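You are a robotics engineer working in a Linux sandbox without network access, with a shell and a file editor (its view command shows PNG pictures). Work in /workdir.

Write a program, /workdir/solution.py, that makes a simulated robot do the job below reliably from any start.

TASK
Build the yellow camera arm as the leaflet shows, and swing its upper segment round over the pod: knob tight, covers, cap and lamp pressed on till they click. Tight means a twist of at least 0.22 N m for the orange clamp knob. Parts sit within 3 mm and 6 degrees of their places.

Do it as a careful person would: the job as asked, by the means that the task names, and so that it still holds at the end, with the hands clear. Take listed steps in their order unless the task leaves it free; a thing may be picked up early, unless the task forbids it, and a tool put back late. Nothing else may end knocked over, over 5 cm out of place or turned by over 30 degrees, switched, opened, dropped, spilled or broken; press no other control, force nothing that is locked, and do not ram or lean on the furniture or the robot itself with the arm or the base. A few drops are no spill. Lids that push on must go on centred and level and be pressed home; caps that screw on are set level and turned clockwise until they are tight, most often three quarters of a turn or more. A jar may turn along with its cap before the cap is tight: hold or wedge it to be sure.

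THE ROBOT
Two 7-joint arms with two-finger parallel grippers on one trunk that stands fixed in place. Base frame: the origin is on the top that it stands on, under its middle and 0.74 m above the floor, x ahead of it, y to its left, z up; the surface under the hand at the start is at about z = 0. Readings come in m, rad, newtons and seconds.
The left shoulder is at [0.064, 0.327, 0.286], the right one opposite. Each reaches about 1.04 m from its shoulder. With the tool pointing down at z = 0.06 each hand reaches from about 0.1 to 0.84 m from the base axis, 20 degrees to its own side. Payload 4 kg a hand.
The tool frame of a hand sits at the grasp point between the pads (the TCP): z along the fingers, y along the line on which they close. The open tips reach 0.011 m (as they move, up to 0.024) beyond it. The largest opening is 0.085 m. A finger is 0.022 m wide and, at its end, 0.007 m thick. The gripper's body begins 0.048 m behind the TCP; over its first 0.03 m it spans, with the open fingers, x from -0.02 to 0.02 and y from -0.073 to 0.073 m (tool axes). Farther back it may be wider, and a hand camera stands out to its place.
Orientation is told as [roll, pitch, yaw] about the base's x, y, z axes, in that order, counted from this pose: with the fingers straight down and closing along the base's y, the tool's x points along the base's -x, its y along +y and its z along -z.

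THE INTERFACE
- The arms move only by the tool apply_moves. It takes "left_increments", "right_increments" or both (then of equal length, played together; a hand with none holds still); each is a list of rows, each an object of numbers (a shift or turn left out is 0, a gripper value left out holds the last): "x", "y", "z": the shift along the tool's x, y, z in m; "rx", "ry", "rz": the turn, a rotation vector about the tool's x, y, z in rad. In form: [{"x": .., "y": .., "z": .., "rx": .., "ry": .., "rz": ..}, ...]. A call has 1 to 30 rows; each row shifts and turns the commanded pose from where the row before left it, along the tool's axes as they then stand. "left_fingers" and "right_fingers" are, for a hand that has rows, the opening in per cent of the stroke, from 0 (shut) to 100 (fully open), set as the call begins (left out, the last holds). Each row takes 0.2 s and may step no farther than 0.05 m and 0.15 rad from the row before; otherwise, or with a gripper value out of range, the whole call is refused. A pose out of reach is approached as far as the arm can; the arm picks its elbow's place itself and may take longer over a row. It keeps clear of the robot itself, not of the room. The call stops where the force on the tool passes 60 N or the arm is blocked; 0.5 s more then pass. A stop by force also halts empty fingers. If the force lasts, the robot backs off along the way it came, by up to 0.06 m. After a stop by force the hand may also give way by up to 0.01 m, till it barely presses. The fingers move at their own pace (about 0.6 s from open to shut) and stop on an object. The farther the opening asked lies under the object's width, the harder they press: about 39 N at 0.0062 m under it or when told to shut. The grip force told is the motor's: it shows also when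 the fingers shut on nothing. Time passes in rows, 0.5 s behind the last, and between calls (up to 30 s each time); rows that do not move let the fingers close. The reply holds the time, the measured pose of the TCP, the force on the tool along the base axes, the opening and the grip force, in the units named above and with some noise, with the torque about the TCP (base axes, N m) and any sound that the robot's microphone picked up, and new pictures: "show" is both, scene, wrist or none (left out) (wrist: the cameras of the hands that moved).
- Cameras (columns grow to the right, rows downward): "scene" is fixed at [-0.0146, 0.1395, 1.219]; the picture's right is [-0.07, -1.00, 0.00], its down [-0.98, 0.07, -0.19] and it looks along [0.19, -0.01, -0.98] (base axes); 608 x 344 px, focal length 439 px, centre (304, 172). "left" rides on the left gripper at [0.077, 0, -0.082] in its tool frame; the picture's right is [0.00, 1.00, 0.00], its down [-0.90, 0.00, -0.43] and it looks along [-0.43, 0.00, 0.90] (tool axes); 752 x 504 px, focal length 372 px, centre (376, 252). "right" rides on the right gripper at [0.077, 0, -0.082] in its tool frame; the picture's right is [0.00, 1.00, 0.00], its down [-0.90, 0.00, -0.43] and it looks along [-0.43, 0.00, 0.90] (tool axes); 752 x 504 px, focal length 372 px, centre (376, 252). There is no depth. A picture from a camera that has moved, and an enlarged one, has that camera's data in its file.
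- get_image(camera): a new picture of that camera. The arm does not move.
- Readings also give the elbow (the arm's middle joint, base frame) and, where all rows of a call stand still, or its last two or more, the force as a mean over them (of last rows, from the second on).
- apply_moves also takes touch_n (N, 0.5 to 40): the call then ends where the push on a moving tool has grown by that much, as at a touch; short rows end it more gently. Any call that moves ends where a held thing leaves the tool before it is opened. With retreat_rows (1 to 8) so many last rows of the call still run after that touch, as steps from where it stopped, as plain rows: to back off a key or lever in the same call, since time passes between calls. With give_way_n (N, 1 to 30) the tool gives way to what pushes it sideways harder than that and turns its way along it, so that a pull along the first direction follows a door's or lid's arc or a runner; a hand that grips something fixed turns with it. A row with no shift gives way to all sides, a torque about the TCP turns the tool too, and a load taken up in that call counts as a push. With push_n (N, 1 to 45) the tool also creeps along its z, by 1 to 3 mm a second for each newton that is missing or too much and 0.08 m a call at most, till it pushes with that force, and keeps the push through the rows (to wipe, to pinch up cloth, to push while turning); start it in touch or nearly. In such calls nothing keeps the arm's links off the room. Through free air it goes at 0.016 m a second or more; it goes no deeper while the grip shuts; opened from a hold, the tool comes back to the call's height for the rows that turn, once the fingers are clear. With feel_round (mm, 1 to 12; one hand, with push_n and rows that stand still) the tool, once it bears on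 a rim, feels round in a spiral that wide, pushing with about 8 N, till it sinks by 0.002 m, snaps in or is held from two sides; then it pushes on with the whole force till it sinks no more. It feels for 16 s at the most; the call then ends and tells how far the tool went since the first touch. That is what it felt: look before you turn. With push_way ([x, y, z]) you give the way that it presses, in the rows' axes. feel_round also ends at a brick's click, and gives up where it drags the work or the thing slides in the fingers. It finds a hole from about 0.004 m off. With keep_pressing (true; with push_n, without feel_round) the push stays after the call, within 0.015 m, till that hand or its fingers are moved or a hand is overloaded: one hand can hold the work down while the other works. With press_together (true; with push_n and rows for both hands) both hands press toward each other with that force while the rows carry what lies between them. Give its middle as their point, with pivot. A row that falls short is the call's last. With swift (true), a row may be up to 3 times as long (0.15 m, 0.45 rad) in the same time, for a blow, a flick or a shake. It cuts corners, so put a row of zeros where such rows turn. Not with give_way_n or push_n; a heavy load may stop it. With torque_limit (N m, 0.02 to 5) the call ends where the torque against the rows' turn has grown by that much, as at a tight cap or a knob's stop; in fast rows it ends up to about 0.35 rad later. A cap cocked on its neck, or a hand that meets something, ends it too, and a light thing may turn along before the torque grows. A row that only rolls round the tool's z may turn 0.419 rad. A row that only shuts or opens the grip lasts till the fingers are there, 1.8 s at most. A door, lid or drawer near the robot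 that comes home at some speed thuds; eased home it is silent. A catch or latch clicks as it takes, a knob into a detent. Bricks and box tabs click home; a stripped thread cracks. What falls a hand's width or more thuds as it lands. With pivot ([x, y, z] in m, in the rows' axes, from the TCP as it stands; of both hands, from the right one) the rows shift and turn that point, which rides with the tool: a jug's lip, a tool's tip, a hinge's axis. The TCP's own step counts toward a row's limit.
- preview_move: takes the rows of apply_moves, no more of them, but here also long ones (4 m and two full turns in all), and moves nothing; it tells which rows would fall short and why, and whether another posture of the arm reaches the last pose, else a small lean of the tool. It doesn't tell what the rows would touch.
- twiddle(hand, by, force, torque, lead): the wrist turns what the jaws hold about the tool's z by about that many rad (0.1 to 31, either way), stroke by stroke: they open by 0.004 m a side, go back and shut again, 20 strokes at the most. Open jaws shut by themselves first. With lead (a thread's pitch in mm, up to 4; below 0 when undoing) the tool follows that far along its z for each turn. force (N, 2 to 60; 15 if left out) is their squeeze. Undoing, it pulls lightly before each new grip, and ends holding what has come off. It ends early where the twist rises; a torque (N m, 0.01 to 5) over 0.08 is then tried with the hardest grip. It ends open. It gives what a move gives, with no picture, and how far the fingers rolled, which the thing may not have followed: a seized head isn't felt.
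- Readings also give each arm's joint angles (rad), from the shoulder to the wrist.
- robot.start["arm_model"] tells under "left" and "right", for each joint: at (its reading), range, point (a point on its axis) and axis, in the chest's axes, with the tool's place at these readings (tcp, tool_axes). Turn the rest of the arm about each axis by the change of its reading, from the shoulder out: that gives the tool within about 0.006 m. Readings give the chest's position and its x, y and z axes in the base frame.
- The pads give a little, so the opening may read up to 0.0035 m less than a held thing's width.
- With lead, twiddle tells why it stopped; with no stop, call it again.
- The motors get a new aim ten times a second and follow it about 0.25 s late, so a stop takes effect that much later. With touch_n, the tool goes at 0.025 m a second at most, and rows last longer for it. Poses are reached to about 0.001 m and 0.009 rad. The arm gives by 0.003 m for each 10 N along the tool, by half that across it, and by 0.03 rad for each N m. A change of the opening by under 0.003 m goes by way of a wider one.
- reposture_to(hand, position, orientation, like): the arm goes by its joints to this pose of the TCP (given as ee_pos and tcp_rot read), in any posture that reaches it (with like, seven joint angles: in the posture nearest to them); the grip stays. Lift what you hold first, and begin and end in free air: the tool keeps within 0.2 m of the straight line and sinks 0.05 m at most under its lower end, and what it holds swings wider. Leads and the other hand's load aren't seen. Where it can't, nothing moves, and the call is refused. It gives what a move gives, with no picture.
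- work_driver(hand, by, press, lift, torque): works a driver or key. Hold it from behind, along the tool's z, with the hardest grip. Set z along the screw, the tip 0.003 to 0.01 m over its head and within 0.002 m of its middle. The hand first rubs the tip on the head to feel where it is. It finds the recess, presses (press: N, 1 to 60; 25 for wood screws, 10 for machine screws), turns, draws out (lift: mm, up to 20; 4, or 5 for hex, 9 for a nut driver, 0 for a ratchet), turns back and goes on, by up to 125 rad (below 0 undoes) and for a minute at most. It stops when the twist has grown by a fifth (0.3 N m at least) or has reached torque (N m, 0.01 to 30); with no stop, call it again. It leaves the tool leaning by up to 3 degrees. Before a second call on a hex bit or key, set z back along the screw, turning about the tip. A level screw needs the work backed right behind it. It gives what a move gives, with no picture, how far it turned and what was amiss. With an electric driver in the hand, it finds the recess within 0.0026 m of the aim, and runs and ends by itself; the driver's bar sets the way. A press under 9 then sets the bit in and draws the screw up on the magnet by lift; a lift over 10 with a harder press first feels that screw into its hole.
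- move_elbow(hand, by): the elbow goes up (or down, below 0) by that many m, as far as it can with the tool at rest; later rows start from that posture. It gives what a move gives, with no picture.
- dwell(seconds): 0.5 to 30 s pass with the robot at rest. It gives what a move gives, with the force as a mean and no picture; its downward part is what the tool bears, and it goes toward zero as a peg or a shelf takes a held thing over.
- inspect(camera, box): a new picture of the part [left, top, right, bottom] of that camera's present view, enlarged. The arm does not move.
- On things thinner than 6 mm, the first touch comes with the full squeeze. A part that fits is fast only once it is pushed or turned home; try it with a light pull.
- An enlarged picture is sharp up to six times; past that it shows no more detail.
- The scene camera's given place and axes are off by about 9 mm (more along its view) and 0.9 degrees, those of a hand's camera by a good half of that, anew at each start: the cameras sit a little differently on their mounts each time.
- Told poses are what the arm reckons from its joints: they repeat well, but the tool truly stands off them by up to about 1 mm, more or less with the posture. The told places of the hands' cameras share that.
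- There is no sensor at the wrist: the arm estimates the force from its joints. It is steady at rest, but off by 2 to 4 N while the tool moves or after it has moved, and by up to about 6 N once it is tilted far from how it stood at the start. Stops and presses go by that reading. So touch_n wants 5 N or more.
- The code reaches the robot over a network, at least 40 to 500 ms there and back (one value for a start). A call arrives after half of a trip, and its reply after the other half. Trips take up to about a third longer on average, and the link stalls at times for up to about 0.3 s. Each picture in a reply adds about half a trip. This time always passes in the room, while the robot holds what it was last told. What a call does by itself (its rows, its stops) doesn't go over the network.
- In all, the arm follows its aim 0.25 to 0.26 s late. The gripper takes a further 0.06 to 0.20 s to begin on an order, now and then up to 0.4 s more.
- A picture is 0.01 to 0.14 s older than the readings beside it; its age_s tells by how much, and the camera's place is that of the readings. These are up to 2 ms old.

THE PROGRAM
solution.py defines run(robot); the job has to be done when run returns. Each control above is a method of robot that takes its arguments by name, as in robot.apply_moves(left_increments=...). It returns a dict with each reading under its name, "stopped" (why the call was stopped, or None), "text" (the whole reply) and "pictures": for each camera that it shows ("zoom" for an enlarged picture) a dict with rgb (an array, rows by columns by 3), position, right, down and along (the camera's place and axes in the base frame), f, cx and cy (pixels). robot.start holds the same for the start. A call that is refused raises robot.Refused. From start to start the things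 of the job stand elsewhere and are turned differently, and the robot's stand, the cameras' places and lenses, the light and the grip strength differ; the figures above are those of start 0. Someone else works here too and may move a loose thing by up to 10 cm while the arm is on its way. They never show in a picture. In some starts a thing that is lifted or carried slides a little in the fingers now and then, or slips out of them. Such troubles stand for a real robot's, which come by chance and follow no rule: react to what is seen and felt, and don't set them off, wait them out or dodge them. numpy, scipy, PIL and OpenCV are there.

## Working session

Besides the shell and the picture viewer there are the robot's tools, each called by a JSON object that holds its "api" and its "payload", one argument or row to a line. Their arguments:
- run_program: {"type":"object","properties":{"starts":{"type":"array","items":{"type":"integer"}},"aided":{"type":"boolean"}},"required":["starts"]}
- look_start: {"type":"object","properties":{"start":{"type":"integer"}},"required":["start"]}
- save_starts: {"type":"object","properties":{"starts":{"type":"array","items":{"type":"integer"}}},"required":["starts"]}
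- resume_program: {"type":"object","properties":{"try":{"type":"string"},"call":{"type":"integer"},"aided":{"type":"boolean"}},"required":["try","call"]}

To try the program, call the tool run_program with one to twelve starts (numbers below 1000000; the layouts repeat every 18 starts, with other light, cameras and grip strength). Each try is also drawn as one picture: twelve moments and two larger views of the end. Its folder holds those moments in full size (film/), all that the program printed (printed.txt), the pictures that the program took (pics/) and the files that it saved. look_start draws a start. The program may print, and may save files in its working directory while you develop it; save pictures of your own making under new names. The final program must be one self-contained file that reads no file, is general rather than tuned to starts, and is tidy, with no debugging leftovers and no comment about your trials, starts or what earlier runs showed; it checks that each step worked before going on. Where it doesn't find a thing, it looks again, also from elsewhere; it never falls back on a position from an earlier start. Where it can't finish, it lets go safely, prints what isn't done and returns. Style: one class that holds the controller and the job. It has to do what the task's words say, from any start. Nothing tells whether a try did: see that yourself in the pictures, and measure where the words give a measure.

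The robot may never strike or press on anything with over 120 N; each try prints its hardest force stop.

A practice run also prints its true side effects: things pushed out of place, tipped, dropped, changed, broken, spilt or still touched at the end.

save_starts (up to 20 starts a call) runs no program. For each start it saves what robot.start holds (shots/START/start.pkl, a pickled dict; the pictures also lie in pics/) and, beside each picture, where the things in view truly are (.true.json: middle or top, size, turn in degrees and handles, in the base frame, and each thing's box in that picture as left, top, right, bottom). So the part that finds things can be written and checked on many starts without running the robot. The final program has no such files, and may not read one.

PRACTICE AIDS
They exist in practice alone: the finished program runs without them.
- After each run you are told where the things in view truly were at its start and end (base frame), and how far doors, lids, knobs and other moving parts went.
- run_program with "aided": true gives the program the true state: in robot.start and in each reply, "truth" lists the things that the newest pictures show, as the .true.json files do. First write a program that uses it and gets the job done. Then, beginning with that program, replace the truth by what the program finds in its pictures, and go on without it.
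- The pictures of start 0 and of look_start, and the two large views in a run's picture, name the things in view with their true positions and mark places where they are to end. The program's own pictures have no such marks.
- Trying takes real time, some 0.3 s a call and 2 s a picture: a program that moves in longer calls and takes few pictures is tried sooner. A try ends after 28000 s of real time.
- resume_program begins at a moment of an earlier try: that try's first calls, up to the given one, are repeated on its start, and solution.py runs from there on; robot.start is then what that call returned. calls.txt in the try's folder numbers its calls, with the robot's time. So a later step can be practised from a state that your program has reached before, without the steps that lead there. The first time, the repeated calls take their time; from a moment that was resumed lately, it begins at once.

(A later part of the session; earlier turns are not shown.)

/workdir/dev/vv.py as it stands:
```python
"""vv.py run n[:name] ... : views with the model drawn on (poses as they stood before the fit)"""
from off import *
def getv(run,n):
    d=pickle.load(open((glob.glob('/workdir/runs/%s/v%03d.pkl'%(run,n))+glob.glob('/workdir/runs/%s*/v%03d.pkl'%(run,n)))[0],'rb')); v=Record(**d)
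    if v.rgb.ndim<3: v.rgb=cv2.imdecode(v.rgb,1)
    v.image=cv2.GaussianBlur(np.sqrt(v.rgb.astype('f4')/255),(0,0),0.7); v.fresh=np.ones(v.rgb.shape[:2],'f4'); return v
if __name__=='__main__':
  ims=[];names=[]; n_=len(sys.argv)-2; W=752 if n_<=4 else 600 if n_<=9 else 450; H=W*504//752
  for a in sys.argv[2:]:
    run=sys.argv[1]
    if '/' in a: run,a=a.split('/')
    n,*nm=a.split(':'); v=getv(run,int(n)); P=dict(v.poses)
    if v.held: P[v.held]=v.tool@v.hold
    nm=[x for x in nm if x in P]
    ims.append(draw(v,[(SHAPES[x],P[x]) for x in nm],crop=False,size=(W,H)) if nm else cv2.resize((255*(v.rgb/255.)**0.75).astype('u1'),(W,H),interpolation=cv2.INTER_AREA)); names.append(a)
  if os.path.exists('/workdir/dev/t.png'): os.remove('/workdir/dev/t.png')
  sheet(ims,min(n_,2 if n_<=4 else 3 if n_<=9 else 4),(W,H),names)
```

```bash
cd /workdir/dev; cat src/30_motion*; cat build.py; cat tail.py; cat ed.py
```

```text
class CameraArmBuilder:
    """The controller of both arms, their eyes, and the job."""

    def __init__(self, robot):
        self.robot = robot
        self.troubles = (RuntimeError, ValueError, LookupError, cv2.error, robot.Refused)
        self.arms = [self.describe_arm(side) for side in ('left', 'right')]
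        self.to_do = list(STEPS)
        self.poses = {}
        self.loose = {*PARTS, 'holder'}
        self.sightings = []
        self.last_seen = {}
        self.failures = []
        self.heard = ''
        self.fallen = set()
        self.troubled = False
        self.bare = REAR[..., 0] < 0.055
        self.clutter = np.zeros(self.bare.shape)
        self.random = np.random.default_rng(0)
        self.note(robot.start)

    # ---- Talking to the robot

    def note(self, reply):
        for arm in self.arms:
            arm.q = np.array(reply[arm.side + '_joint angles'])
            arm.width, arm.grip = reply[arm.side + '_width'], reply[arm.side + '_gripper_force']
            arm.pose = shift(*reply[arm.side + '_ee_pos'])
            arm.pose[:3, :3] = Rotation.from_euler('xyz', reply[arm.side + '_tcp_rot']).as_matrix() * (-1, 1, -1)
        return reply

    def call(self, control, **arguments):
        """Runs a control, and gives up the step where a part has left the fingers."""
        reply = self.note(getattr(self.robot, control)(**arguments))
        self.heard += str(reply.get('heard', ''))
        for arm in self.arms:
            if arm.held and (arm.grip < 1 or arm.width < PARTS[arm.held].width - 0.007):
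                name, arm.held = arm.held, None
                self.poses[name] = arm.pose @ arm.hold
                self.fallen.add(name)
                self.lose(name)
                self.set_fingers(arm, PARTS[name].width + 0.01)
                raise RuntimeError(f'the {name} slipped out of the fingers')
        return reply

    def play(self, arm, steps, opening=None, **options):
        """Plays rows of six numbers; ends early where the robot stops a call."""
        rows = [dict(zip(('x', 'y', 'z', 'rx', 'ry', 'rz'), map(float, step))) for step in steps]
        if opening is not None:
            options[arm.side + '_fingers'] = float(np.clip(100 * opening / FULLY_OPEN, 0, 100))
        for first in range(0, len(rows), 30):
            reply = self.call('apply_moves', **{arm.side + '_increments': rows[first:first + 30]}, **options)
            if reply['stopped']:
                break
        return reply

    def glide(self, arm, *targets, pace=0.04, **options):
        """Moves the tool along straight lines through these poses, by at most `pace` a row."""
        poses = [arm.pose]
        for target in targets:
            step = step_of(inv(poses[-1]) @ target)
            count = int(max(norm(step[:3]) / pace, norm(step[3:]) / 0.14)) + 1
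            poses += list(poses[-1] @ motion(np.arange(1, count + 1)[:, None] / count * step))
        poses = np.array(poses)
        return self.play(arm, step_of(inv(poses[:-1]) @ poses[1:]), **options)

    # ---- Kinematics

    def describe_arm(self, side):
        """Turns the robot's arm model back to zero joint angles, where the arm stands straight up."""
        model = self.robot.start['arm_model'][side]
        points, axes = np.array(model['point'] + [model['tcp']]), np.array(model['axis'])
        tool = np.eye(4)
        tool[:3, :3] = np.transpose(model['tool_axes'])
        for i in reversed(range(7)):
            back = Rotation.from_rotvec(-model['at'][i] * axes[i] / norm(axes[i])).as_matrix()
            points[i:] = (points[i:] - points[i]) @ back.T + points[i]
            axes[i:] = axes[i:] @ back.T
            tool[:3, :3] = back @ tool[:3, :3]
        points += self.robot.start['chest position']
        return Record(side=side, base=points[0], links=shift(*np.diff(points, axis=0).T), tool=np.round(tool),
                      sign=np.sign(axes[:, 1] + axes[:, 2]), limits=np.array(model['range']),
                      shoulder=np.array([*points[0, :2], points[1, 2]]), lengths=np.diff(points[1::2, 2]),
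                      lens=LENS, lens_support=0, first_view=None, held=None, hold=None, tries=0,
                      parked=False, rest=None)

    @staticmethod
    def forward(arm, q):
        """The tool's pose, the joints' places with the TCP, and the joints' axes."""
        frame = shift(*arm.base)
        places, axes = [], []
        for i in range(7):
            frame = frame @ turn('zy'[i % 2], q[..., i] * arm.sign[i])
            places.append(frame[..., :3, 3])
            axes.append(frame[..., :3, 2 - i % 2] * arm.sign[i])
            frame = frame @ arm.links[i]
        return frame @ arm.tool, np.stack(places + [frame[..., :3, 3]], -2), np.stack(axes, -2)

    def approach(self, arm, q, target, rounds, free=1.0):
        """Least joint motion towards a pose, which is also how the robot follows rows."""
        for _ in range(rounds):
            pose, places, axes = self.forward(arm, q)
            jacobian = np.concatenate([np.cross(axes, places[..., 7:, :] - places[..., :7, :]), axes], -1) * free
            twist = np.cross(pose[..., :3, :3], target[..., :3, :3], axis=-2).sum(-1) / 2
            error = np.concatenate([target[..., :3, 3] - pose[..., :3, 3], twist], -1)
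            normal = np.swapaxes(jacobian, -1, -2) @ jacobian + 1e-5 * np.eye(6)
            q = q + (jacobian @ np.linalg.solve(normal, error[..., None]))[..., 0]
        return q

    def inverse(self, arm, targets):
        """Joint angles with the elbow up for many tool poses, and how far they stay from the limits."""
        upper, fore, hand = arm.lengths
        wrist = targets[:, :3, 3] - hand * targets[:, :3, 2] - arm.shoulder
        span = norm(wrist, axis=1)
        elbow = np.arccos(np.clip((span ** 2 - upper ** 2 - fore ** 2) / (2 * upper * fore), -1, 0.999))
        lean = np.arccos(wrist[:, 2] / span) - np.arctan2(fore * np.sin(elbow), upper + fore * np.cos(elbow))
        rest = inv(turn('z', heading(wrist)) @ turn('y', lean + elbow)) @ targets @ inv(arm.tool)
        side = np.where(rest[:, 0, 2] < 0, -1, 1)
        q = np.stack([heading(wrist), lean, 0 * lean, elbow, np.arctan2(side * rest[:, 1, 2], side * rest[:, 0, 2]),
                      side * np.arccos(np.clip(rest[:, 2, 2], -1, 1)),
                      np.arctan2(side * rest[:, 2, 1], -side * rest[:, 2, 0])], -1) * arm.sign
        q = self.approach(arm, q, targets, 3, free=(np.arange(7) != 2)[:, None])
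        missed = norm(self.forward(arm, q)[0] - targets, axis=(1, 2)) > 0.003
        return q, np.where(missed, -1, self.slack(arm, q))

    @staticmethod
    def slack(arm, q):
        """The least angle to a joint limit, a stretched elbow or a straight wrist."""
        limits = np.minimum(q - arm.limits[:, 0], arm.limits[:, 1] - q).min(-1)
        return np.minimum(limits, np.minimum(q[..., 3] - 0.3, abs(q[..., 5]) - 0.25))

    # ---- Keeping clear of things

    @staticmethod
    def rod(one, other, radius):
        along = np.subtract(other, one)
        pose = shift(*np.add(one, other) / 2) @ turn('z', heading(along)) @ turn('y', np.arccos(along[2] / norm(along)))
        return pose, (0, 0, radius, norm(along) / 2)

    def obstacles(self, arm, skip, ahead):
        """Everything in the way as prisms: a pose, and half sides of the core, radius and half height.

        When planning `ahead`, the other arm counts as parked, where it will be by then.
        """
        other = self.other(arm)
        prisms = [self.rod(*piece) for piece in MAST]
        prisms += [self.rod(each.shoulder * (1, 1, 0), each.shoulder + (0, 0, 0.055), 0.058) for each in self.arms]
        prisms.append(self.rod(arm.shoulder - (0, 0, 0.055), arm.shoulder + (0, 0, 0.06), 0.085))
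        if not ahead or other.rest is not None:
            pose, places, axes = self.forward(other, other.rest if ahead else other.q)
            prisms += [self.rod(other.shoulder - 0.08 * axes[1], other.shoulder + 0.08 * axes[1], 0.058),
                       self.rod(places[1] + 0.15 * (places[3] - places[1]), places[3], 0.065),
                       self.rod(places[3], places[5], 0.07)]
            prisms += [self.rod(places[i] - (0, 0, 0.08), places[i] + (0, 0, 0.08), 0.085) for i in (3, 5)]
            prisms.append((pose @ shift(0.025, 0, -0.14), (0.02, 0.01, 0.07, 0.17)))
        for name, pose in self.poses.items():
            if name not in skip and name != arm.held:
                prisms += [(pose @ shift(*s.at[:2], (s.low + s.high) / 2),
                            (*s.core, s.radius + abs(s.taper) * s.core[0], (s.high - s.low) / 2))
                           for s in SHAPES[name] if not s.hollow]
        return inv([pose for pose, _ in prisms]).astype('f4'), np.array([size for _, size in prisms], 'f4')

    @staticmethod
    def hand_balls(width):
        finger = FINGER_BALLS + (0, width / 2, fingertip(width), 0)
        return np.vstack([finger * (x, y, 1, 1) for x in (1, -1) for y in (1, -1)] + [HAND_BALLS])

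    @staticmethod
    def load_balls(name, hold):
        """Balls round a held part, in the tool's frame."""
        balls = []
        for s in SHAPES[name]:
            along = np.linspace(-s.core[0], s.core[0], 1 + int(s.core[0] / 0.015))
            radius = max(s.radius + s.core[1], min((s.high - s.low) / 2, 0.012))
            heights = np.unique(np.clip([s.low + radius / 2, s.high - radius / 2], s.low, s.high))
            balls += [(*carry(hold, s.at + (x, 0, z))[0], radius) for x in along for z in heights if not s.hollow]
        return np.array(balls)

    def thing_distance(self, arm, points, skip, ahead):
        """Distance to the robot itself and to the things that are known."""
        frames, sizes = self.obstacles(arm, skip, ahead)
        x, y, z = (abs(points.astype('f4') @ frames[:, i, :3].T + frames[:, i, 3]) for i in range(3))
        radial = np.sqrt(np.maximum(x - sizes[:, 0], 0) ** 2 + np.maximum(y - sizes[:, 1], 0) ** 2) - sizes[:, 2]
        return np.sqrt((np.maximum(radial, 0) ** 2 + np.maximum(z - sizes[:, 3], 0) ** 2).min(-1))

    def room_distance(self, points):
        """Distance to the bench, the wall behind it, and the leaflet and other things that stand about."""
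        distance = points[..., 2]
        if 'rig' not in self.poses:
            return distance - 0.27
        local = carry(inv(self.poses['rig']), points)
        cells = np.clip((local - REAR[0, 0])[..., :2] / CELL + 0.5, 0, np.array(self.bare.shape) - 1).astype(int)
        slope = np.maximum((distance - 1.4 * (local[..., 0] - 0.055)) / 1.72, distance - 0.275)
        behind = np.maximum(slope, self.clutter[cells[..., 0], cells[..., 1]])
        return np.minimum(np.minimum(distance, behind), 0.285 - local[..., 0])

    def clearance(self, arm, q, width, load=None, skip=(), ahead=False):
        """The least distance of arm, hand and load from everything else, for many postures."""
        pose, places, _ = self.forward(arm, q)
        balls = self.hand_balls(width) if load is None else np.vstack([self.hand_balls(width), load])
        one, other, share = LINK_BALLS[:, 0].astype(int), LINK_BALLS[:, 1].astype(int), LINK_BALLS[:, 2:3]
        links = places[:, one] * (1 - share) + places[:, other] * share
        centres = np.concatenate([carry(pose, balls[:, :3]), links], 1)
        things = self.thing_distance(arm, centres, skip, ahead)
        radii = np.concatenate([balls[:, 3], LINK_BALLS[:, 3]])
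        shoulder, upper = places[:, 1:2], places[:, 3:4] - places[:, 1:2]
        offsets = centres[:, :len(balls)] - shoulder
        along = np.clip(np.sum(offsets * upper, -1, keepdims=True) / arm.lengths[0] ** 2, 0, 1)
        things[:, :len(balls)] = np.minimum(things[:, :len(balls)], norm(offsets - along * upper, axis=-1) - 0.055)
        return (np.minimum(things, self.room_distance(centres)) - radii).min(-1)

    # ---- Travelling

    def free_part(self, arm, path, ends, margin):
        """A row of postures as far as it keeps its margin and height; near a trip's ends it only has to gain room."""
        postures = np.vstack([ends, path])
        clear = self.clearance(arm, postures, arm.width, self.load_balls(arm.held, arm.hold) if arm.held else None)
        tool = self.forward(arm, postures)[0][:, :3, 3]
        needed = (clear[:2] - 0.003 + 6 * margin * norm(tool[2:, None] - tool[:2], axis=2)).min(1)
        height = (tool[:2, 2] - 0.04 + 0.7 * norm((tool[2:, None] - tool[:2])[..., :2], axis=2)).min(1)
        free = (clear[2:] >= np.minimum(margin, needed)) & (tool[2:, 2] > np.minimum(0.15, height))
        return path[np.cumprod(free) > 0]

    def line(self, arm, one, other):
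        """Postures on the straight line between two, a row apart."""
        poses = self.forward(arm, np.linspace(one, other, 9))[0]
        steps = step_of(inv(poses[:-1]) @ poses[1:])
        count = 8 * max(norm(steps[:, :3], axis=1).max() / 0.042, norm(steps[:, 3:], axis=1).max() / 0.135)
        return np.linspace(one, other, int(count) + 2)

    @staticmethod
    def tucked(azimuth, roll, lean=-0.1):
        """A posture with the hand drawn in and up, pointing down."""
        return np.array([azimuth, lean, 0, 1.7, 0, np.pi - 1.7 - lean, roll])

    def route(self, arm, goal):
        """A free chain of straight joint moves: trees grow from both ends, at first upwards, till they meet."""
        ends = np.array([arm.q, goal])
        above = shift(z=[[0.06], [0.12], [0.2]]) @ self.forward(arm, ends)[0]
        lifted, slack = self.inverse(arm, above.reshape(-1, 4, 4))
        lifted = np.where(slack[:, None] > 0, lifted, np.tile(ends, (3, 1)))
        targets = [goal, arm.q, *lifted, *(self.tucked(q[0], q[6]) for q in ends)]
        trees = [[[q]] for q in ends]

        def grow(tree, target):
            chain = tree[np.argmin(norm((np.array([each[-1] for each in tree]) - target) * JOINT_WEIGHTS, axis=1))]
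            path = self.line(arm, chain[-1], target)
            free = self.free_part(arm, path, ends, margin)
            if len(free) == len(path) or len(free) > 3:
                tree.append([*chain, target if len(free) == len(path) else free[len(free) * 2 // 3]])
            return len(free) == len(path)

        for count in range(1200):
            margin = np.clip(0.024 - count * 0.00003, 0.006, 0.02)
            own, opposite = trees[count % 2], trees[1 - count % 2]
            if count >= len(targets):
                if count % 4 < 2:
                    middle = own[self.random.integers(len(own))][-1]
                else:
                    middle = self.tucked(self.random.uniform(*np.sort(ends[:, 0])), 0)
                targets.append(np.clip(middle + self.random.normal(0, 1, 7) * TRAVEL_SCATTER, *TRAVEL_RANGE))
            grow(own, targets[count])
            if grow(opposite, own[-1][-1]):
                break
        else:
            raise RuntimeError(f'no free way for the {arm.side} arm')
        chain, short = [*trees[0][-1], *trees[1][-1][-2::-1]], [arm.q]
        while len(chain) > 1:
            paths = ((i, self.line(arm, chain[0], chain[i])) for i in range(len(chain) - 1, 1, -1))
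            farthest = next((i for i, path in paths if len(self.free_part(arm, path, ends, margin)) == len(path)), 1)
            chain = chain[farthest:]
            short.append(chain[0])
        return short[1:]

    def reposture(self, arm, goal, splits=3):
        """Moves joint by joint, in halves where the way is long or sags, or the robot refuses it whole."""
        poses = self.forward(arm, np.linspace(arm.q, goal, 9))[0]
        way = poses[:, :3, 3]
        length, sag = norm(np.diff(way, axis=0), axis=1).sum(), way[[0, -1], 2].min() - way[:, 2].min()
        if length < 0.6 and sag < 0.04 or not splits:
            angles = Rotation.from_matrix(poses[-1, :3, :3] * (-1, 1, -1)).as_euler('xyz')
            try:
                reply = self.call('reposture_to', hand=arm.side, position=way[-1].tolist(),
                                  orientation=angles.tolist(), like=goal.tolist())
            except self.robot.Refused:
                if not splits:
                    raise
            else:
                if not reply['stopped'] and abs(arm.q - goal).max() > 1:
                    raise RuntimeError(f'the {arm.side} arm took another posture than the one asked for')
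                return reply
        reply = self.reposture(arm, (arm.q + goal) / 2, splits - 1)
        return reply if reply['stopped'] else self.reposture(arm, goal, splits - 1)

    def follow(self, arm, goal):
        """One straight joint move: by rows where the elbow won't wander, else joint by joint."""
        path = self.line(arm, arm.q, goal)
        expected = [arm.q]
        for pose in self.forward(arm, path[1:])[0]:
            expected.append(self.approach(arm, expected[-1], pose, 2))
        expected = np.array(expected)
        rows_work = (self.slack(arm, expected).min() > 0.02
                     and len(self.free_part(arm, expected, path[[0, -1]], 0.015)) == len(path))
        drift = abs(expected[-1] - goal).max()
        if not rows_work or drift > 0.45 or self.slack(arm, expected[-1]) < min(0.25, self.slack(arm, goal) - 0.03):
            try:
                return self.reposture(arm, goal)
            except self.robot.Refused:
                if not rows_work:
                    raise
        return self.glide(arm, *self.forward(arm, self.line(arm, arm.q, goal)[1:])[0], pace=0.048)

    def other(self, arm):
        return self.arms[arm is self.arms[0]]

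    def go(self, arm, goal):
        for q in self.route(arm, goal):
            reply = self.follow(arm, q)
            if reply['stopped'] or norm(arm.pose - self.forward(arm, q)[0]) > 0.06:
                raise RuntimeError(f'the {arm.side} arm was held up on its way')

    def park(self, arm):
        """Turns an arm away to its own side or, where the wall is too near for that, raises it."""
        roll = np.clip(arm.q[6], -2, 2)
        turned = np.array([self.tucked(azimuth, roll, 0.25) for azimuth in np.linspace(0, -1.9, 8)])
        raised = np.array([(azimuth, -0.1, 0, 0.65, 0, 0.7, roll) for azimuth in (0.4, 0.8, 1.2)])
        if self.clearance(arm, turned, arm.width, ahead=True).min() > 0.01:
            arm.rest = turned[-1]
        else:
            arm.rest = raised[np.minimum(self.clearance(arm, raised, arm.width), 0.05).argmax()]
        self.go(arm, arm.rest)
        arm.parked = True

    def travel(self, arm, goal):
        """Takes an arm to a posture, once the other one is out of the way."""
        if not self.other(arm).parked:
            self.park(self.other(arm))
        arm.parked = False
        self.go(arm, goal)
"""build.py [devfile]: joins dev/src/*.py (and a dev tail) into solution.py; the plain join goes to dev/core.py"""
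import glob,sys
src=''.join(open(f).read() for f in sorted(glob.glob('/workdir/dev/src/*.py')))
open('/workdir/dev/core.py','w').write(src)
if len(sys.argv)>1 and sys.argv[1]=='core': sys.exit()
tail=''.join('\n\n'+open(f).read() for f in sys.argv[1:])
open('/workdir/solution.py','w').write(src+tail)
def run(robot):
    CameraArmBuilder(robot).run()
def sub(f,a,b):
    import glob
    p=glob.glob('/workdir/dev/src/'+f+'*')[0] if f[0].isdigit() else '/workdir/dev/'+f
    s=open(p).read(); assert s.count(a)==1,(f,s.count(a),a); open(p,'w').write(s.replace(a,b))
def between(f,a,b,new):
    import glob
    p=glob.glob('/workdir/dev/src/'+f+'*')[0]; s=open(p).read(); i=s.index(a); j=s.index(b,i) if b else len(s); open(p,'w').write(s[:i]+new+s[j:])
```

```bash
cd /workdir/dev; cat src/40_edges*; cat cw.py; cat t_p.py; cat sims.sh; nproc
```

```text
    # ---- Pictures

    @staticmethod
    def view_of(arm, picture):
        image = cv2.GaussianBlur(np.sqrt(picture['rgb'].astype('f4') / 255), (0, 0), 0.7)
        return Record(pose=arm.pose @ arm.lens, f=picture['f'], centre=np.array([picture['cx'], picture['cy']]) - 0.5,
                      rgb=picture['rgb'], image=image, fresh=np.ones(image.shape[:2], 'f4'), tool=arm.pose,
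                      gripper=GRIPPER_BOXES + (0, arm.width / 2, fingertip(arm.width)))

    def look(self, arm, points=None):
        """A picture from the resting hand: whole, or enlarged to the part that holds these points."""
        self.call('dwell', seconds=0.5)
        if points is None:
            return self.view_of(arm, self.robot.get_image(camera=arm.side)['pictures'][arm.side])
        whole = Record(pose=arm.pose @ arm.lens, f=arm.first_view.f, centre=arm.first_view.centre)
        size = np.array(arm.first_view.rgb.shape[1::-1])
        pixels = np.clip(self.pixels(whole, points), 0, size)
        half = size * min(0.5, np.max((np.ptp(pixels, axis=0) / 2 + 25) / size))
        middle = np.clip((pixels.min(0) + pixels.max(0)) / 2, half, size - half)
        box = np.round([*(middle - half), *(middle + half)]).astype(int).tolist()
        return self.view_of(arm, self.robot.inspect(camera=arm.side, box=box)['pictures']['zoom'])

    @staticmethod
    def painted(view, name):
        """Which pixels have the colour of a thing."""
        tints = cv2.cvtColor(view.image * WHITE_BALANCE, cv2.COLOR_RGB2HSV)
        tints[..., 0] -= 360 * (tints[..., 0] > 300)
        return cv2.inRange(tints, *COLOURS[name].ranges).astype('f4') / 255

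    @staticmethod
    def pixels(view, points):
        local = (points - view.pose[:3, 3]) @ view.pose[:3, :3]
        return view.centre + view.f * local[..., :2] / np.maximum(local[..., 2:], 0.01)

    @staticmethod
    def on_level(view, pixels, height):
        """Where the rays through these pixels meet a level plane."""
        rays = (pixels - view.centre) / view.f @ view.pose[:3, :2].T + view.pose[:3, 2]
        return view.pose[:3, 3] + rays * (height - view.pose[2, 3]) / np.minimum(rays[..., 2:], -0.01)

    def in_sight(self, view, points, border=3):
        """Whether points are in the picture and not behind the gripper."""
        pixels = self.pixels(view, points)
        framed = np.all((pixels > border) & (pixels < np.array(view.rgb.shape[1::-1]) - border), -1)
        eye = carry(inv(view.tool), view.pose[:3, 3])[0] * (1, 0, 1)
        rays = carry(inv(view.tool), points) - eye
        rays[..., 1] = abs(rays[..., 1]) + 1e-9
        for corners in view.gripper:
            one, other = (corners[0] - eye) / rays, (corners[1] - eye) / rays
            enters, leaves = np.minimum(one, other).max(-1), np.maximum(one, other).min(-1)
            framed &= (enters > leaves) | (enters > 0.99) | (leaves < 0)
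        return framed

    # ---- Fitting shapes to the edges in pictures

    @staticmethod
    def inside(shape, points):
        filled = np.zeros(points.shape[:-1], bool)
        for s in shape:
            near = np.nonzero((points[..., 2] > s.low) & (points[..., 2] < s.high))
            local = points[near] - s.at
            nearest = np.clip(local[:, :2] + abs(local[:, 1:2]) * (s.taper, 0), -s.core, s.core)
            radial = np.maximum(norm(local[:, :2] - nearest, axis=1) - s.taper * nearest[:, 0], 0)
            hit = s.section[((local[:, 2] - s.low) / GRAIN + 0.5).astype(int),
                            np.minimum(radial / GRAIN + (0 if s.hollow else 1.5), s.section.shape[1] - 1).astype(int)]
            filled[near] = filled[near] & ~hit if s.hollow else filled[near] | hit
        return filled

    @staticmethod
    def contours(s, eye, spacing):
        """Points and directions along the sharp edges and the outline of one solid, seen from `eye`."""
        def shares(length):
            count = int(round(length / spacing))
            return (np.arange(count) + 0.5) / max(count, 1)

        sides = np.diff(s.profile, axis=0, append=s.profile[:1])
        normals = sides[:, ::-1] * (1, -1) / norm(sides, axis=1, keepdims=True)
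        corners = np.array([(1, 1), (-1, 1), (-1, -1), (1, -1)]) * s.core
        bounds = np.arange(5) * np.pi / 2 + np.array([0, 1, 0, -1, 0]) * np.arcsin(s.taper)
        eye = eye - s.at
        found = []
        for (radius, height), side, normal, before in zip(s.profile, sides, normals, np.roll(normals, 1, 0)):
            if radius == 0:
                continue
            angles, centres = [], []
            for corner, following, first, last in zip(corners, np.roll(corners, -1, 0), bounds, bounds[1:]):
                arc, straight = shares(radius * np.pi / 2), shares(norm(following - corner))
                angles += [first + arc * (last - first), last + 0 * straight]
                centres += [corner + 0 * arc[:, None], corner + straight[:, None] * (following - corner)]
                away, here = eye[:2] - corner, radius + s.taper * corner[0]
                if abs(normal[0]) < 0.2:
                    continue
                cosine = (here - normal[1] * (eye[2] - height) / normal[0]) / (norm(away) + 1e-9)
                for angle in heading(away) + np.array([1, -1]) * np.arccos(cosine) if abs(cosine) < 1 else ():
                    if first <= angle % (2 * np.pi) < last:
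                        out, along = np.array([np.cos(angle), np.sin(angle)]), shares(norm(side))[:, None]
                        way = np.array([*side[0] * out, side[1]])
                        found.append(np.hstack([(*(corner + here * out), height) + along * way,
                                                0 * along + way / norm(way)]))
            angles, centres = np.concatenate(angles), np.concatenate(centres)
            out = np.stack([np.cos(angles), np.sin(angles)], 1)
            rim = centres + (radius + s.taper * centres[:, :1]) * out
            sight = np.stack([np.sum((eye[:2] - rim) * out, 1), eye[2] - height + 0 * angles], 1)
            edge = ((sight @ normal) * (sight @ before) < 0) | (normal @ before < 0.8)
            found.append(np.column_stack([rim, height + 0 * angles, -out[:, 1], out[:, 0], 0 * angles])[edge])
        return np.vstack(found) + (*s.at, 0, 0, 0)

    def edges_from(self, eye, bodies, spacing, hiders=(), wanted=None):
        """Points and directions, in the base frame, along those edges of the bodies that show from `eye`."""
        edges = []
        for shape, pose in bodies:
            local = np.vstack([self.contours(s, carry(inv(pose), eye)[0], spacing) for s in shape])
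            edges.append(np.hstack([carry(pose, local[:, :3]), local[:, 3:] @ pose[:3, :3].T]))
        edges = np.vstack(edges)
        edges = edges[wanted(edges[:, :3])] if wanted else edges
        edges = edges[::len(edges) // 1200 + 1]
        toward = (eye - edges[:, :3]) / norm(eye - edges[:, :3], axis=1, keepdims=True)
        rays = edges[:, None, :3] + RAY_STEPS[:, None] * toward[:, None]
        hidden = abs(np.sum(toward * edges[:, 3:], 1)) > 0.97
        for shape, pose in [*bodies, *hiders]:
            hidden |= self.inside(shape, carry(inv(pose), rays)).any(1)
        return edges[~hidden]

    def visible_edges(self, view, bodies, hiders, near):
        """The edges that a view shows within a distance of a point, which `near` pairs."""
        eye = view.pose[:3, 3]
        spacing = np.clip(5 * norm(eye - near[0]) / view.f, 0.001, 0.004)
        return self.edges_from(eye, bodies, spacing, hiders,
                               lambda points: (norm(points - near[0], axis=1) < near[1]) & self.in_sight(view, points))

    @staticmethod
    def edge_field(image, blur):
        """A complex number for each pixel: up to 1 on a clear edge, with twice the angle of its normal."""
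        across, down = (cv2.Sobel(image, cv2.CV_32F, *order, scale=1 / 8) for order in ((1, 0), (0, 1)))
        parts = np.sum(across ** 2 - down ** 2, 2), 2 * np.sum(across * down, 2)
        energy = np.sum(across ** 2 + down ** 2, 2) + 0.03 ** 2
        even, odd = (cv2.GaussianBlur(part / energy, (0, 0), blur) for part in parts)
        return even + np.complex64(1j) * odd

    def picture_edges(self, view, edges, frame):
        """Pixels and normals of edges, and how the pixels move with the six motions of a frame."""
        points = edges[:, :3]
        pixels = self.pixels(view, points)
        along = self.pixels(view, points + 1e-4 * edges[:, 3:]) - pixels
        normals = along[:, ::-1] * (1, -1) / norm(along, axis=1, keepdims=True)
        moved = self.pixels(view, carry(frame @ motion(1e-5 * np.eye(6)) @ inv(frame), points))
        return pixels, normals, np.moveaxis(moved - pixels, 0, -1) / 1e-5

    @staticmethod
    def nearest_edges(view, pixels, normals, reach):
        """For each pixel the way along its normal to the likeliest edge, and that edge's strength up to 1."""
        offsets = np.arange(-int(4 * reach) - 3, int(4 * reach) + 4) / 2
        spots = pixels[:, None] + offsets[:, None] * normals[:, None]
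        colours = sum(cv2.remap(view.image, (spots + side * normals[:, None, ::-1] * (1, -1)).astype('f4'), None,
                                cv2.INTER_LINEAR, borderMode=cv2.BORDER_REPLICATE) for side in (-1.3, 0, 1.3)) / 3
        slope = norm(colours[:, 2:] - colours[:, :-2], axis=2)
        left, peak, right, offsets = slope[:, :-2], slope[:, 1:-1], slope[:, 2:], offsets[2:-2]
        strength = peak ** 2 / (peak ** 2 + 0.025 ** 2) * ((peak >= left) & (peak > right))
        strength *= cv2.remap(view.fresh, spots[:, 2:-2].astype('f4'), None, cv2.INTER_NEAREST, borderValue=1)
        best = np.arange(len(pixels)), (strength * np.exp(-0.5 * (offsets / reach) ** 2)).argmax(1)
        between = (right - left)[best] / np.maximum((2 * peak - left - right)[best], 1e-9) / 4
        return offsets[best[1]] + np.clip(between, -0.25, 0.25), strength[best]

    def search_edges(self, view, edges, frame, spread):
        """The motion of a frame, within twice its spread, that lays the most edge points on edges."""
        pixels, normals, moves = self.picture_edges(view, edges[::len(edges) // 250 + 1], frame)
        rates = np.sqrt(np.mean(np.sum(moves ** 2, 1), 0))
        ranges, best, expected = 2 * spread * rates, np.zeros(6), np.exp(-2j * heading(normals)).astype('c8')
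        while True:
            stride = 1.5
            while np.prod(2 * (ranges // stride) + 1) > 4000:
                stride *= 1.1
            grid = [np.linspace(-r, r, 2 * int(r // stride) + 1) * (r >= stride) for r in ranges]
            steps = best + np.stack(np.meshgrid(*grid), -1).reshape(-1, 6) / rates
            spots = [pixels[:, i].astype('f4') + steps.astype('f4') @ moves[:, i].T.astype('f4') for i in (0, 1)]
            size = view.rgb.shape[1::-1]
            low = [int(np.clip(s.min() - 3, 0, n - 8)) for s, n in zip(spots, size)]
            high = [int(np.clip(s.max() + 4, a + 8, n)) for s, n, a in zip(spots, size, low)]
            field = self.edge_field(view.image[low[1]:high[1], low[0]:high[0]], stride / 2.5)
            u, v = (np.clip(s - a + 0.5, 0, b - a - 1).astype(int) for s, a, b in zip(spots, low, high))
            scores = np.maximum((field[v, u] * expected).real, 0).mean(1)
            best = steps[np.argmax(scores * (1 - 0.012 * np.sum((steps / np.maximum(spread, 1e-9)) ** 2, 1)))]
            if stride < 2 or np.all(ranges <= 2.2 * stride):
                return best
            ranges = np.minimum(ranges, 2.2 * stride)

    def fit(self, view, bodies, frame, spread, hiders=(), within=1.0):
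        """Moves bodies together till their edges lie on those in a view.

        `spread` is the doubt about each of the six motions of `frame`. Only edges `within` that distance of
        the frame count. The result has the move in the base frame and as a step of the frame, the number of
        edge points, and the share of them that found an edge.
        """
        spread, step = np.array(spread, float), np.zeros(6)
        for rough in (True, False):
            start = frame @ motion(step) @ inv(frame)
            near = (start @ frame)[:3, 3], within
            edges = self.visible_edges(view, [(shape, start @ pose) for shape, pose in bodies], hiders, near)
            if len(edges) <= 8:
                return Record(move=np.eye(4), step=np.zeros(6), count=0, support=0.0)
            if rough:
                step = self.search_edges(view, edges, frame, spread)
        for reach in np.geomspace(2, 0.7, 7):
            move = frame @ motion(step) @ inv(frame) @ inv(start)
            moved = np.hstack([carry(move, edges[:, :3]), edges[:, 3:] @ move[:3, :3].T])
            pixels, normals, moves = self.picture_edges(view, moved, frame)
            gaps, strengths = self.nearest_edges(view, pixels, normals, reach)
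            rows = np.einsum('ni,nij->nj', normals, moves) * spread
            weights = 0.3 * strengths * np.exp(-0.5 * (gaps / reach) ** 2)
            pull = rows.T @ (weights * gaps) - step / np.maximum(spread, 1e-9)
            step = step + spread * np.linalg.solve(rows.T * weights @ rows + np.eye(6), pull)
        return Record(move=frame @ motion(step) @ inv(frame), step=step, count=len(gaps),
                      support=np.mean(strengths * (abs(gaps) < 1.2)))

    def calibrate(self, arm, view):
        """Finds where a hand's camera truly sits from the look of its open fingers, and corrects the view."""
        own = Record(**{**vars(view), 'pose': LENS, 'tool': np.eye(4), 'gripper': ()})
        fingers = turn('z', [0, np.pi]) @ shift(0, arm.width / 2, fingertip(arm.width)) @ turn('x', -np.pi / 2)
        frame, move = shift(z=0.005) @ turn('y', -41 * DEG), np.eye(4)
        for spread in ((7, 7, 8, 0, 0, 0), (0.7, 0.7, 2, 0, 6, 8), (0.5, 0.5, 1, 6, 6, 6)):
            found = self.fit(own, [(FINGER, move @ pose) for pose in fingers], move @ frame, np.array(spread) * MM)
            move = found.move @ move
        if found.support > arm.lens_support:
            arm.lens, arm.lens_support = inv(move) @ LENS, found.support
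        view.pose = view.tool @ arm.lens
"""state and views of a clean run (needs save_starts of that start)"""
from vv import *
import json
def cam(j):
    T=shift(*j['position']); R=np.transpose([j['right'],j['down'],j['along']]); T[:3,:3]=Rotation.from_matrix(R).as_matrix(); return T
def world(run):
    s=int(run.split('start')[1]); b=CameraArmBuilder(Fake(s)); b.run_=run
    b.told={a.side:inv(a.pose)@cam(b.robot.start['pictures'][a.side]) for a in b.arms}
    for a in b.arms: a.first_view=b.view_of(a,b.robot.start['pictures'][a.side]); b.calibrate(a,a.first_view)
    return b
def pic(b,name,side=None,width=0.085):
    side=side or name.split('_')[1]; arm=b.arms[side=='right']
    j=json.load(open('/workdir/runs/%s/pics/%s.json'%(b.run_,name))); j['rgb']=cv2.imread('/workdir/runs/%s/pics/%s.png'%(b.run_,name))[...,::-1].copy()
    return b.view_of(Record(pose=cam(j)@inv(b.told[side]),lens=arm.lens,width=width),j)
def surveyed(run,n=6):
    f='/tmp/w_%s.pkl'%run; b=world(run)
    if os.path.exists(f): b.poses,b.sightings=pickle.load(open(f,'rb')); return b
    names=[os.path.basename(x)[:-4] for x in sorted(glob.glob('/workdir/runs/%s/pics/0[0-3]*[t].png'%run))]
    vs=[pic(b,x) for x in names]
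    any(b.spot_rig(v) for v in vs)
    for v in vs: b.notice(v)
    pickle.dump((b.poses,b.sightings),open(f,'wb')); return b
def assemble(b,upto):
    for n in STEPS[:STEPS.index(upto)]:
        if n=='swing': b.poses['upper']=b.poses['lower']@turn('z',SWING); continue
        if n in b.poses: b.forget(n)
        b.loose.discard(n); b.poses[n]=b.place_of(n)
        if n=='arm': b.poses['lower']=b.poses['upper']=b.poses.pop('arm')
    b.lose(upto)
def lean(p): return np.arccos(np.clip(p[2,2],-1,1))/DEG
def run(robot):
    b=Dev.__new__(Dev); b.__dict__.update(pickle.load(open('/workdir/runs/029_start207/state148.pkl','rb'))); b.robot=Spy(robot); b.troubles=(RuntimeError,ValueError,robot.Refused); b.note(robot.start)
    for a in b.arms: a.rest=None; a.parked=False; a.held=None
    b.poses['washer']=b.arms[1].pose.copy(); b.lose('washer'); b.to_do=['washer','swing','knob'][:1]; b.troubled=False
    try: b.build(); print('left',b.to_do)
    except Exception as e:
        print('FAILED',repr(e)); b.log(traceback.format_exc())
#!/bin/bash
cd /workdir/dev; python3 build.py core; rm -f /tmp/fail_* /tmp/end_*
(timeout ${TO:-270} python3 sim.py $1 > /tmp/s0.txt 2>&1 & timeout ${TO:-270} python3 sim.py $2 > /tmp/s1.txt 2>&1; wait); cat /tmp/s0.txt /tmp/s1.txt | sed -e 's/[0-9]* [0-9]* ok; //g' | cut -c1-250; echo; grep -oh ' ok' /tmp/s0.txt /tmp/s1.txt | wc -l
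2
```

```bash
cd /workdir/dev; cat vv.py; cat common.py; cat t_j.py; ls /workdir/runs/041_start221 | head -80; cat lg.sh
```

```text
"""vv.py run n[:name] ... : views with the model drawn on (poses as they stood before the fit)"""
from off import *
def getv(run,n):
    d=pickle.load(open((glob.glob('/workdir/runs/%s/v%03d.pkl'%(run,n))+glob.glob('/workdir/runs/%s*/v%03d.pkl'%(run,n)))[0],'rb')); v=Record(**d)
    if v.rgb.ndim<3: v.rgb=cv2.imdecode(v.rgb,1)
    v.image=cv2.GaussianBlur(np.sqrt(v.rgb.astype('f4')/255),(0,0),0.7); v.fresh=np.ones(v.rgb.shape[:2],'f4'); return v
if __name__=='__main__':
  ims=[];names=[]; n_=len(sys.argv)-2; W=752 if n_<=4 else 600 if n_<=9 else 450; H=W*504//752
  for a in sys.argv[2:]:
    run=sys.argv[1]
    if '/' in a: run,a=a.split('/')
    n,*nm=a.split(':'); v=getv(run,int(n)); P=dict(v.poses)
    if v.held: P[v.held]=v.tool@v.hold
    nm=[x for x in nm if x in P]
    ims.append(draw(v,[(SHAPES[x],P[x]) for x in nm],crop=False,size=(W,H)) if nm else cv2.resize((255*(v.rgb/255.)**0.75).astype('u1'),(W,H),interpolation=cv2.INTER_AREA)); names.append(a)
  if os.path.exists('/workdir/dev/t.png'): os.remove('/workdir/dev/t.png')
  sheet(ims,min(n_,2 if n_<=4 else 3 if n_<=9 else 4),(W,H),names)
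import pickle, time, os, traceback, builtins
NAMES={'bronze thrust ring':'ring','yellow jointed arm':'arm','red locating pin':'pin','test pod':'pod','thick washer':'washer','nylon sleeve':'sleeve','round camera':'camera','orange clamp knob':'knob','long cable cover':'long','short cable cover':'short','grey elbow cap':'cap','green signal lamp':'lamp','parts holder':'holder','camera arm upper segment':'upper'}
class Spy:
    """keeps the newest truth"""
    def __init__(s,r): s.r=r; s.truth={}; s.n=0
    def __getattr__(s,k):
        f=getattr(s.r,k)
        if not callable(f) or k=='Refused': return f
        def g(**a):
            x=f(**a); s.n+=1
            if k in('inspect','get_image'): s.truth={NAMES[t['name']]:t for t in x.get('truth') or [] if t['name'] in NAMES}
            return x
        return g
def print(*a,**k):
    builtins.print(*a,**k)
    with open('log.txt','a') as f:
        builtins.print('%6.1f'%getattr(Dev,'now',0),'PRINT',*a,file=f)
        import sys
        if sys.exc_info()[0] not in (None,RuntimeError): f.write(traceback.format_exc())
def r1(x,n=1): return np.round(np.asarray(x,float),n).tolist()
class Dev(CameraArmBuilder):
    """Logs calls, keeps pictures."""
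    def log(self,*a):
        with open('log.txt','a') as f: builtins.print('%6.1f'%getattr(Dev,'now',0),*a,file=f)
    def note(self,r):
        Dev.now=r['time']; self.last=r; return super().note(r)
    def call(self,control,**k):
        try: return super().call(control,**k)
        except self.robot.Refused as e:
            self.log('REFUSED',control,str(e)[:300],k.get('hand'),r1(self.arms[k.get('hand')=='right'].q,2),r1(k.get('like',0),2),r1(k.get('position',0),3)); self.last=None; raise
        finally:
            r=self.last
            if r is not None and control!='dwell':
                side=k.get('hand') or ('left' if 'left_increments' in k else 'right')
                arm=self.arms[side=='right']
                known=('time','left_','right_','chest','left joints','right joints')
                extra=[l for l in r['text'].split('\n') if l and not l.startswith(known)]
                opts={a:(len(b) if a.endswith('increments') else r1(b,2) if not isinstance(b,(str,bool)) else b) for a,b in k.items() if a not in('like','position','orientation','hand','push_way')}
                self.log(' #%d'%self.robot.n,control[:5],side[0],' '.join('%s=%s'%(a.replace(side+'_','')[:9],b) for a,b in opts.items()),'p',r1(arm.pose[:3,3]*1000),'w%.1f'%(arm.width*1000),'g%.0f'%r[side+'_gripper_force'],'F',r[side+'_ft_force'],('q',r1(arm.q,2)) if control=='twiddle' else '','STOP' if r['stopped'] else '',' | '.join(e[:260] for e in extra if not e.startswith(('pic','Pic','scene','truth'))))
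    def look(self,arm,points=None):
        v=super().look(arm,points); self.nv=getattr(self,'nv',0)+1
        d=dict(vars(v)); d.pop('image'); d.pop('fresh'); d.update(poses=dict(self.poses),held=arm.held,hold=arm.hold,side=arm.side,width=arm.width,lens=arm.lens,truth=self.robot.truth)
        d['rgb']=cv2.imencode('.jpg',v.rgb,[cv2.IMWRITE_JPEG_QUALITY,97,cv2.IMWRITE_JPEG_SAMPLING_FACTOR,cv2.IMWRITE_JPEG_SAMPLING_FACTOR_444])[1]
        pickle.dump(d,open('v%03d.pkl'%self.nv,'wb')); self.log('VIEW',self.nv,arm.side,'zoom %.1f'%(v.f/372)); return v
    quiet=False
    def likeliest_rest(self,view,name,pose):
        q,self.quiet=self.quiet,True
        try: return super().likeliest_rest(view,name,pose)
        finally: self.quiet=q
    def hunt(self,view,name):
        q,self.quiet=self.quiet,True
        try: return super().hunt(view,name)
        finally: self.quiet=q
    def refit(self,view,name,pose,spread,frame=None,within=1.0):
        r=super().refit(view,name,pose,spread,frame,within)
        if self.quiet: return r
        t=self.robot.truth.get(name); e=''
        if t and name not in('upper',):
            c=carry(r.pose,np.array([0.107*(name=='arm'),0,t['size'][2]/2]))[0]; e='err %s tilt %s'%(r1((c-t['centre'])*1000),t['tilt'])
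        self.log('   fit',name,r1(r.step*np.repeat([1000,1/DEG],3)),'sup %.2f n %d'%(r.support,r.count),e); return r
    def mount(self,name):
        self.log('=====',name,'#%d'%self.robot.n); self.save(); return super().mount(name)
    def swing(self):
        self.log('=====','swing','#%d'%self.robot.n); self.save(); ok=super().swing(); self.log('SWING',ok,r1(np.array(self.swing_way()[1:])/DEG,2)); return ok
    def save(self):
        d={k:v for k,v in vars(self).items() if k not in('robot','last','troubles')}
        d['arms']=[Record(**{**vars(a),'first_view':Record(f=a.first_view.f,centre=a.first_view.centre,rgb=np.zeros((504,752,0)))}) for a in self.arms]
        pickle.dump(d,open('state%d.pkl'%self.robot.n,'wb'))
    def plan(self,name,direct,skew=(0,0)):
        p=super().plan(name,direct,skew)
        if (p or direct) and not any(a.held for a in self.arms): self.log('PLAN',name,direct,r1(np.array(skew)/DEG),'lean %.0f'%(np.arccos(np.clip(self.poses[name][2,2],-1,1))/DEG),p and (p.arm.side,r1(p.cost),r1(np.arccos(-p.way[0][2,2])/DEG)))
        return p
    def seat(self,arm,tool):
        ok=super().seat(arm,tool); self.log('SEAT',arm.held,r1(ok*1000),r1((arm.pose-tool)[:3,3]*1000),'tilt %.0f'%(np.arccos(-tool[2,2])/DEG)); return ok
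    def lose(self,name):
        self.log('LOSE',name); super().lose(name)
    def notice(self,view):
        super().notice(view); self.log('SEEN',' '.join('%s%d%s'%(n[:4],100*e.score,'@%.0f'%(np.arccos(max(-1,e.pose[2,2]))/DEG) if e.pose[2,2]<0.9 else '') for n,e in self.best_sightings().items()))

def resumed(robot,runs,steps=1):
    """runs: list of (run, call); picks the one whose time matches"""
    import glob
    for run,call in runs:
        d=pickle.load(open('/workdir/runs/%s/state%d.pkl'%(run,call),'rb'))
        if all(abs(a.q-robot.start[a.side+'_joint angles']).max()<0.02 for a in d['arms']): break
    else: raise SystemExit('no state')
    b=Dev.__new__(Dev); b.__dict__.update(d); b.robot=Spy(robot); b.robot.n=call; b.troubles=(RuntimeError,ValueError,robot.Refused); b.note(robot.start); b.failures=[]
    if 'to_do' not in d:
        nm=[l.split()[2] for l in open('/workdir/runs/%s/log.txt'%run) if ' ===== ' in l and l.split()[3]=='#%d'%call][0]
        b.to_do=list(STEPS[STEPS.index(nm):])
    b.to_do=b.to_do[:steps]
    return b
def run(robot):
    b=Dev(Spy(robot))
    try: b.run()
    except Exception as e:
        print('FAILED',repr(e)); b.log(traceback.format_exc())
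    b.log('CPU %.0f'%time.process_time())
calls.txt
film
film.png
log.txt
pics
printed.txt
solution.py
state101.pkl
state130.pkl
state151.pkl
state166.pkl
state195.pkl
state24.pkl
state244.pkl
state284.pkl
state320.pkl
state349.pkl
state388.pkl
state419.pkl
state43.pkl
state456.pkl
state484.pkl
state527.pkl
state595.pkl
state67.pkl
state79.pkl
v001.pkl
v002.pkl
v003.pkl
v004.pkl
v005.pkl
v006.pkl
v007.pkl
v008.pkl
v009.pkl
v010.pkl
v011.pkl
v012.pkl
v013.pkl
v014.pkl
v015.pkl
v016.pkl
v017.pkl
v018.pkl
v019.pkl
v020.pkl
v021.pkl
v022.pkl
v023.pkl
v024.pkl
v025.pkl
v026.pkl
v027.pkl
v028.pkl
v029.pkl
v030.pkl
v031.pkl
v032.pkl
v033.pkl
v034.pkl
v035.pkl
v036.pkl
v037.pkl
v038.pkl
v039.pkl
v040.pkl
v041.pkl
v042.pkl
v043.pkl
v044.pkl
v045.pkl
v046.pkl
v047.pkl
v048.pkl
v049.pkl
v050.pkl
v051.pkl
v052.pkl
v053.pkl
v054.pkl
#!/bin/bash
# lg.sh run [from] [to] : compact log
f=$(ls -d /workdir/runs/$1 /workdir/runs/$1* 2>/dev/null|head -1)/log.txt
awk -v a="${2:-0}" -v b="${3:-99999}" '$1+0>=a && $1+0<=b' $f | grep -v ' dwell ' | sed -e 's/increment=/n/; s/q3 [-0-9.]*//; s/, /,/g; s/  */ /g; s/stopped in row/row/; s/ (left hand)//; s/ (right hand)//; s/the force on the tool changed by as much as was asked.*/touch/; s/push_way=[^ ]*//' | cut -c1-${W:-210}
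```

```bash
cd /workdir/dev; ./lg.sh 041_start221 | grep -E "=====|VIEW|fit|PLAN|PRINT|SEEN" | awk '/===== pin #151/{f=1} f' | cut -c1-170 | head -70
```

```text
 319.7 ===== pin #151
 344.9 VIEW 23 left zoom 1.0
 344.9 SEEN shor97 long94 came93 wash89 hold88 lamp83 slee80 knob80 cap73 pin33@84
 351.7 VIEW 24 left zoom 1.0
 351.7 SEEN shor97 long94 came93 wash90 hold88 lamp83 slee80 knob80 cap73 pin51@90
 359.0 VIEW 25 left zoom 1.0
 359.0 SEEN shor97 long94 came93 wash90 hold88 lamp83 slee80 knob80 cap73 pin51@90
 359.0 PLAN pin True [0.0,0.0] lean 90 None
 359.0 PRINT Trouble: the pin is out of reach.
 359.0 ===== pin #166
 368.2 VIEW 26 left zoom 1.0
 368.2 SEEN shor97 long95 came93 wash90 hold88 lamp83 slee80 knob80 cap73 pin43
 376.2 VIEW 27 left zoom 1.0
 376.2 SEEN shor97 long95 came93 wash90 hold88 lamp83 slee80 knob80 cap73 pin43
 384.8 VIEW 28 left zoom 1.0
 384.8 SEEN shor97 long95 came93 wash90 hold88 lamp83 slee80 knob80 cap73 pin43
 409.4 VIEW 29 right zoom 1.0
 409.4 SEEN shor97 long95 came93 wash90 hold88 lamp83 knob82 slee80 cap73 pin44@142
 421.8 VIEW 30 right zoom 1.0
 421.8 SEEN shor97 long95 came93 wash90 hold88 cap85 lamp83 knob82 slee80 pin44@142
 430.1 VIEW 31 right zoom 1.0
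 430.1 SEEN shor97 long95 came93 wash90 hold88 lamp87 cap85 knob82 slee80 pin44@142
 440.6 VIEW 32 right zoom 1.0
 440.6 SEEN shor97 long95 came93 lamp91 wash90 hold88 cap85 knob82 slee80 pin46@114
 440.6 PLAN pin True [0.0,0.0] lean 114 None
 440.6 PRINT Trouble: the pin is out of reach.
 440.6 ===== pin #195
 450.8 VIEW 33 right zoom 1.0
 450.8 SEEN shor97 long95 came93 lamp91 wash90 hold88 cap85 knob82 slee80 pin43@136
 460.3 VIEW 34 right zoom 1.0
 460.3 SEEN shor97 long95 came93 lamp91 wash90 hold88 cap85 knob82 slee80 pin43@136
 483.0 VIEW 35 left zoom 1.0
 483.0 SEEN shor97 long95 came93 lamp91 wash90 hold88 cap85 knob82 slee80 pin43@136
 520.5 VIEW 36 right zoom 1.0
 520.5 SEEN shor97 long95 came93 lamp91 wash90 hold88 cap85 knob82 slee80 pin43@136
 527.9 VIEW 37 right zoom 1.0
 527.9 SEEN shor97 long95 came93 lamp91 wash90 hold88 cap85 knob82 slee80 pin43@136
 549.8 VIEW 38 left zoom 1.0
 549.8 SEEN shor97 long95 came93 lamp91 wash90 hold88 cap85 knob82 slee80 pin43@136
 572.0 VIEW 39 right zoom 1.0
 572.0 SEEN shor97 long95 came93 lamp91 wash90 hold88 cap85 knob82 slee80 pin43@136
 572.0 PLAN pin True [0.0,0.0] lean 136 None
 572.0 PLAN pin False [0.0,0.0] lean 136 ('right',2.3,0.6)
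 584.7 VIEW 40 right zoom 2.8
 584.7 fit pin [-5.0,-3.1,-3.8,3.7,-0.1,-5.8] sup 0.51 n 228 err [-46.9,-312.5,161.0] tilt 89
 591.4 PRINT Trouble: the pin was missed.
 591.4 ===== pin #244
 594.7 VIEW 41 right zoom 1.0
 594.7 SEEN shor97 long95 came93 lamp92 wash90 hold88 cap85 knob82 slee80 pin36@134
 607.1 VIEW 42 right zoom 1.0
 607.1 SEEN shor97 long95 came93 lamp92 wash90 hold88 cap85 knob82 slee80 pin36@86
 640.9 VIEW 43 left zoom 1.0
 640.9 SEEN shor97 long95 came93 lamp92 wash90 hold88 cap85 knob82 slee80 pin36@86
 661.6 VIEW 44 right zoom 1.0
 661.6 SEEN shor97 long95 came93 lamp92 wash90 hold88 cap86 knob82 slee80 pin36@86
 668.7 VIEW 45 right zoom 1.0
 668.7 SEEN shor97 long95 came93 lamp92 wash90 hold88 cap86 knob82 slee80 pin36@86
 697.0 VIEW 46 left zoom 1.0
 697.0 SEEN shor97 long95 came93 lamp92 wash90 hold88 cap86 knob82 slee80 pin36@86
 710.4 VIEW 47 left zoom 1.0
 710.4 SEEN shor97 long95 came93 lamp92 wash90 hold88 cap86 knob82 slee80 pin36@86
 710.4 PLAN pin True [0.0,0.0] lean 86 None
 710.4 PRINT Trouble: the pin is out of reach.
 710.4 ===== pin #284
 720.5 VIEW 48 left zoom 1.0
 720.5 SEEN shor97 long95 came93 lamp92 wash90 hold88 cap86 knob82 slee80
 734.6 VIEW 49 left zoom 1.0
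 734.6 SEEN shor97 long95 came93 lamp92 wash90 hold88 cap86 knob82 slee80
 750.9 VIEW 50 left zoom 1.0
 750.9 SEEN shor97 long95 came93 lamp92 wash90 hold88 cap86 knob82 slee80 pin39
```

```bash
cd /workdir/dev; python3 vv.py 041_start221 25:pin:holder 40:pin 24 41
```

```text
(no output)
```

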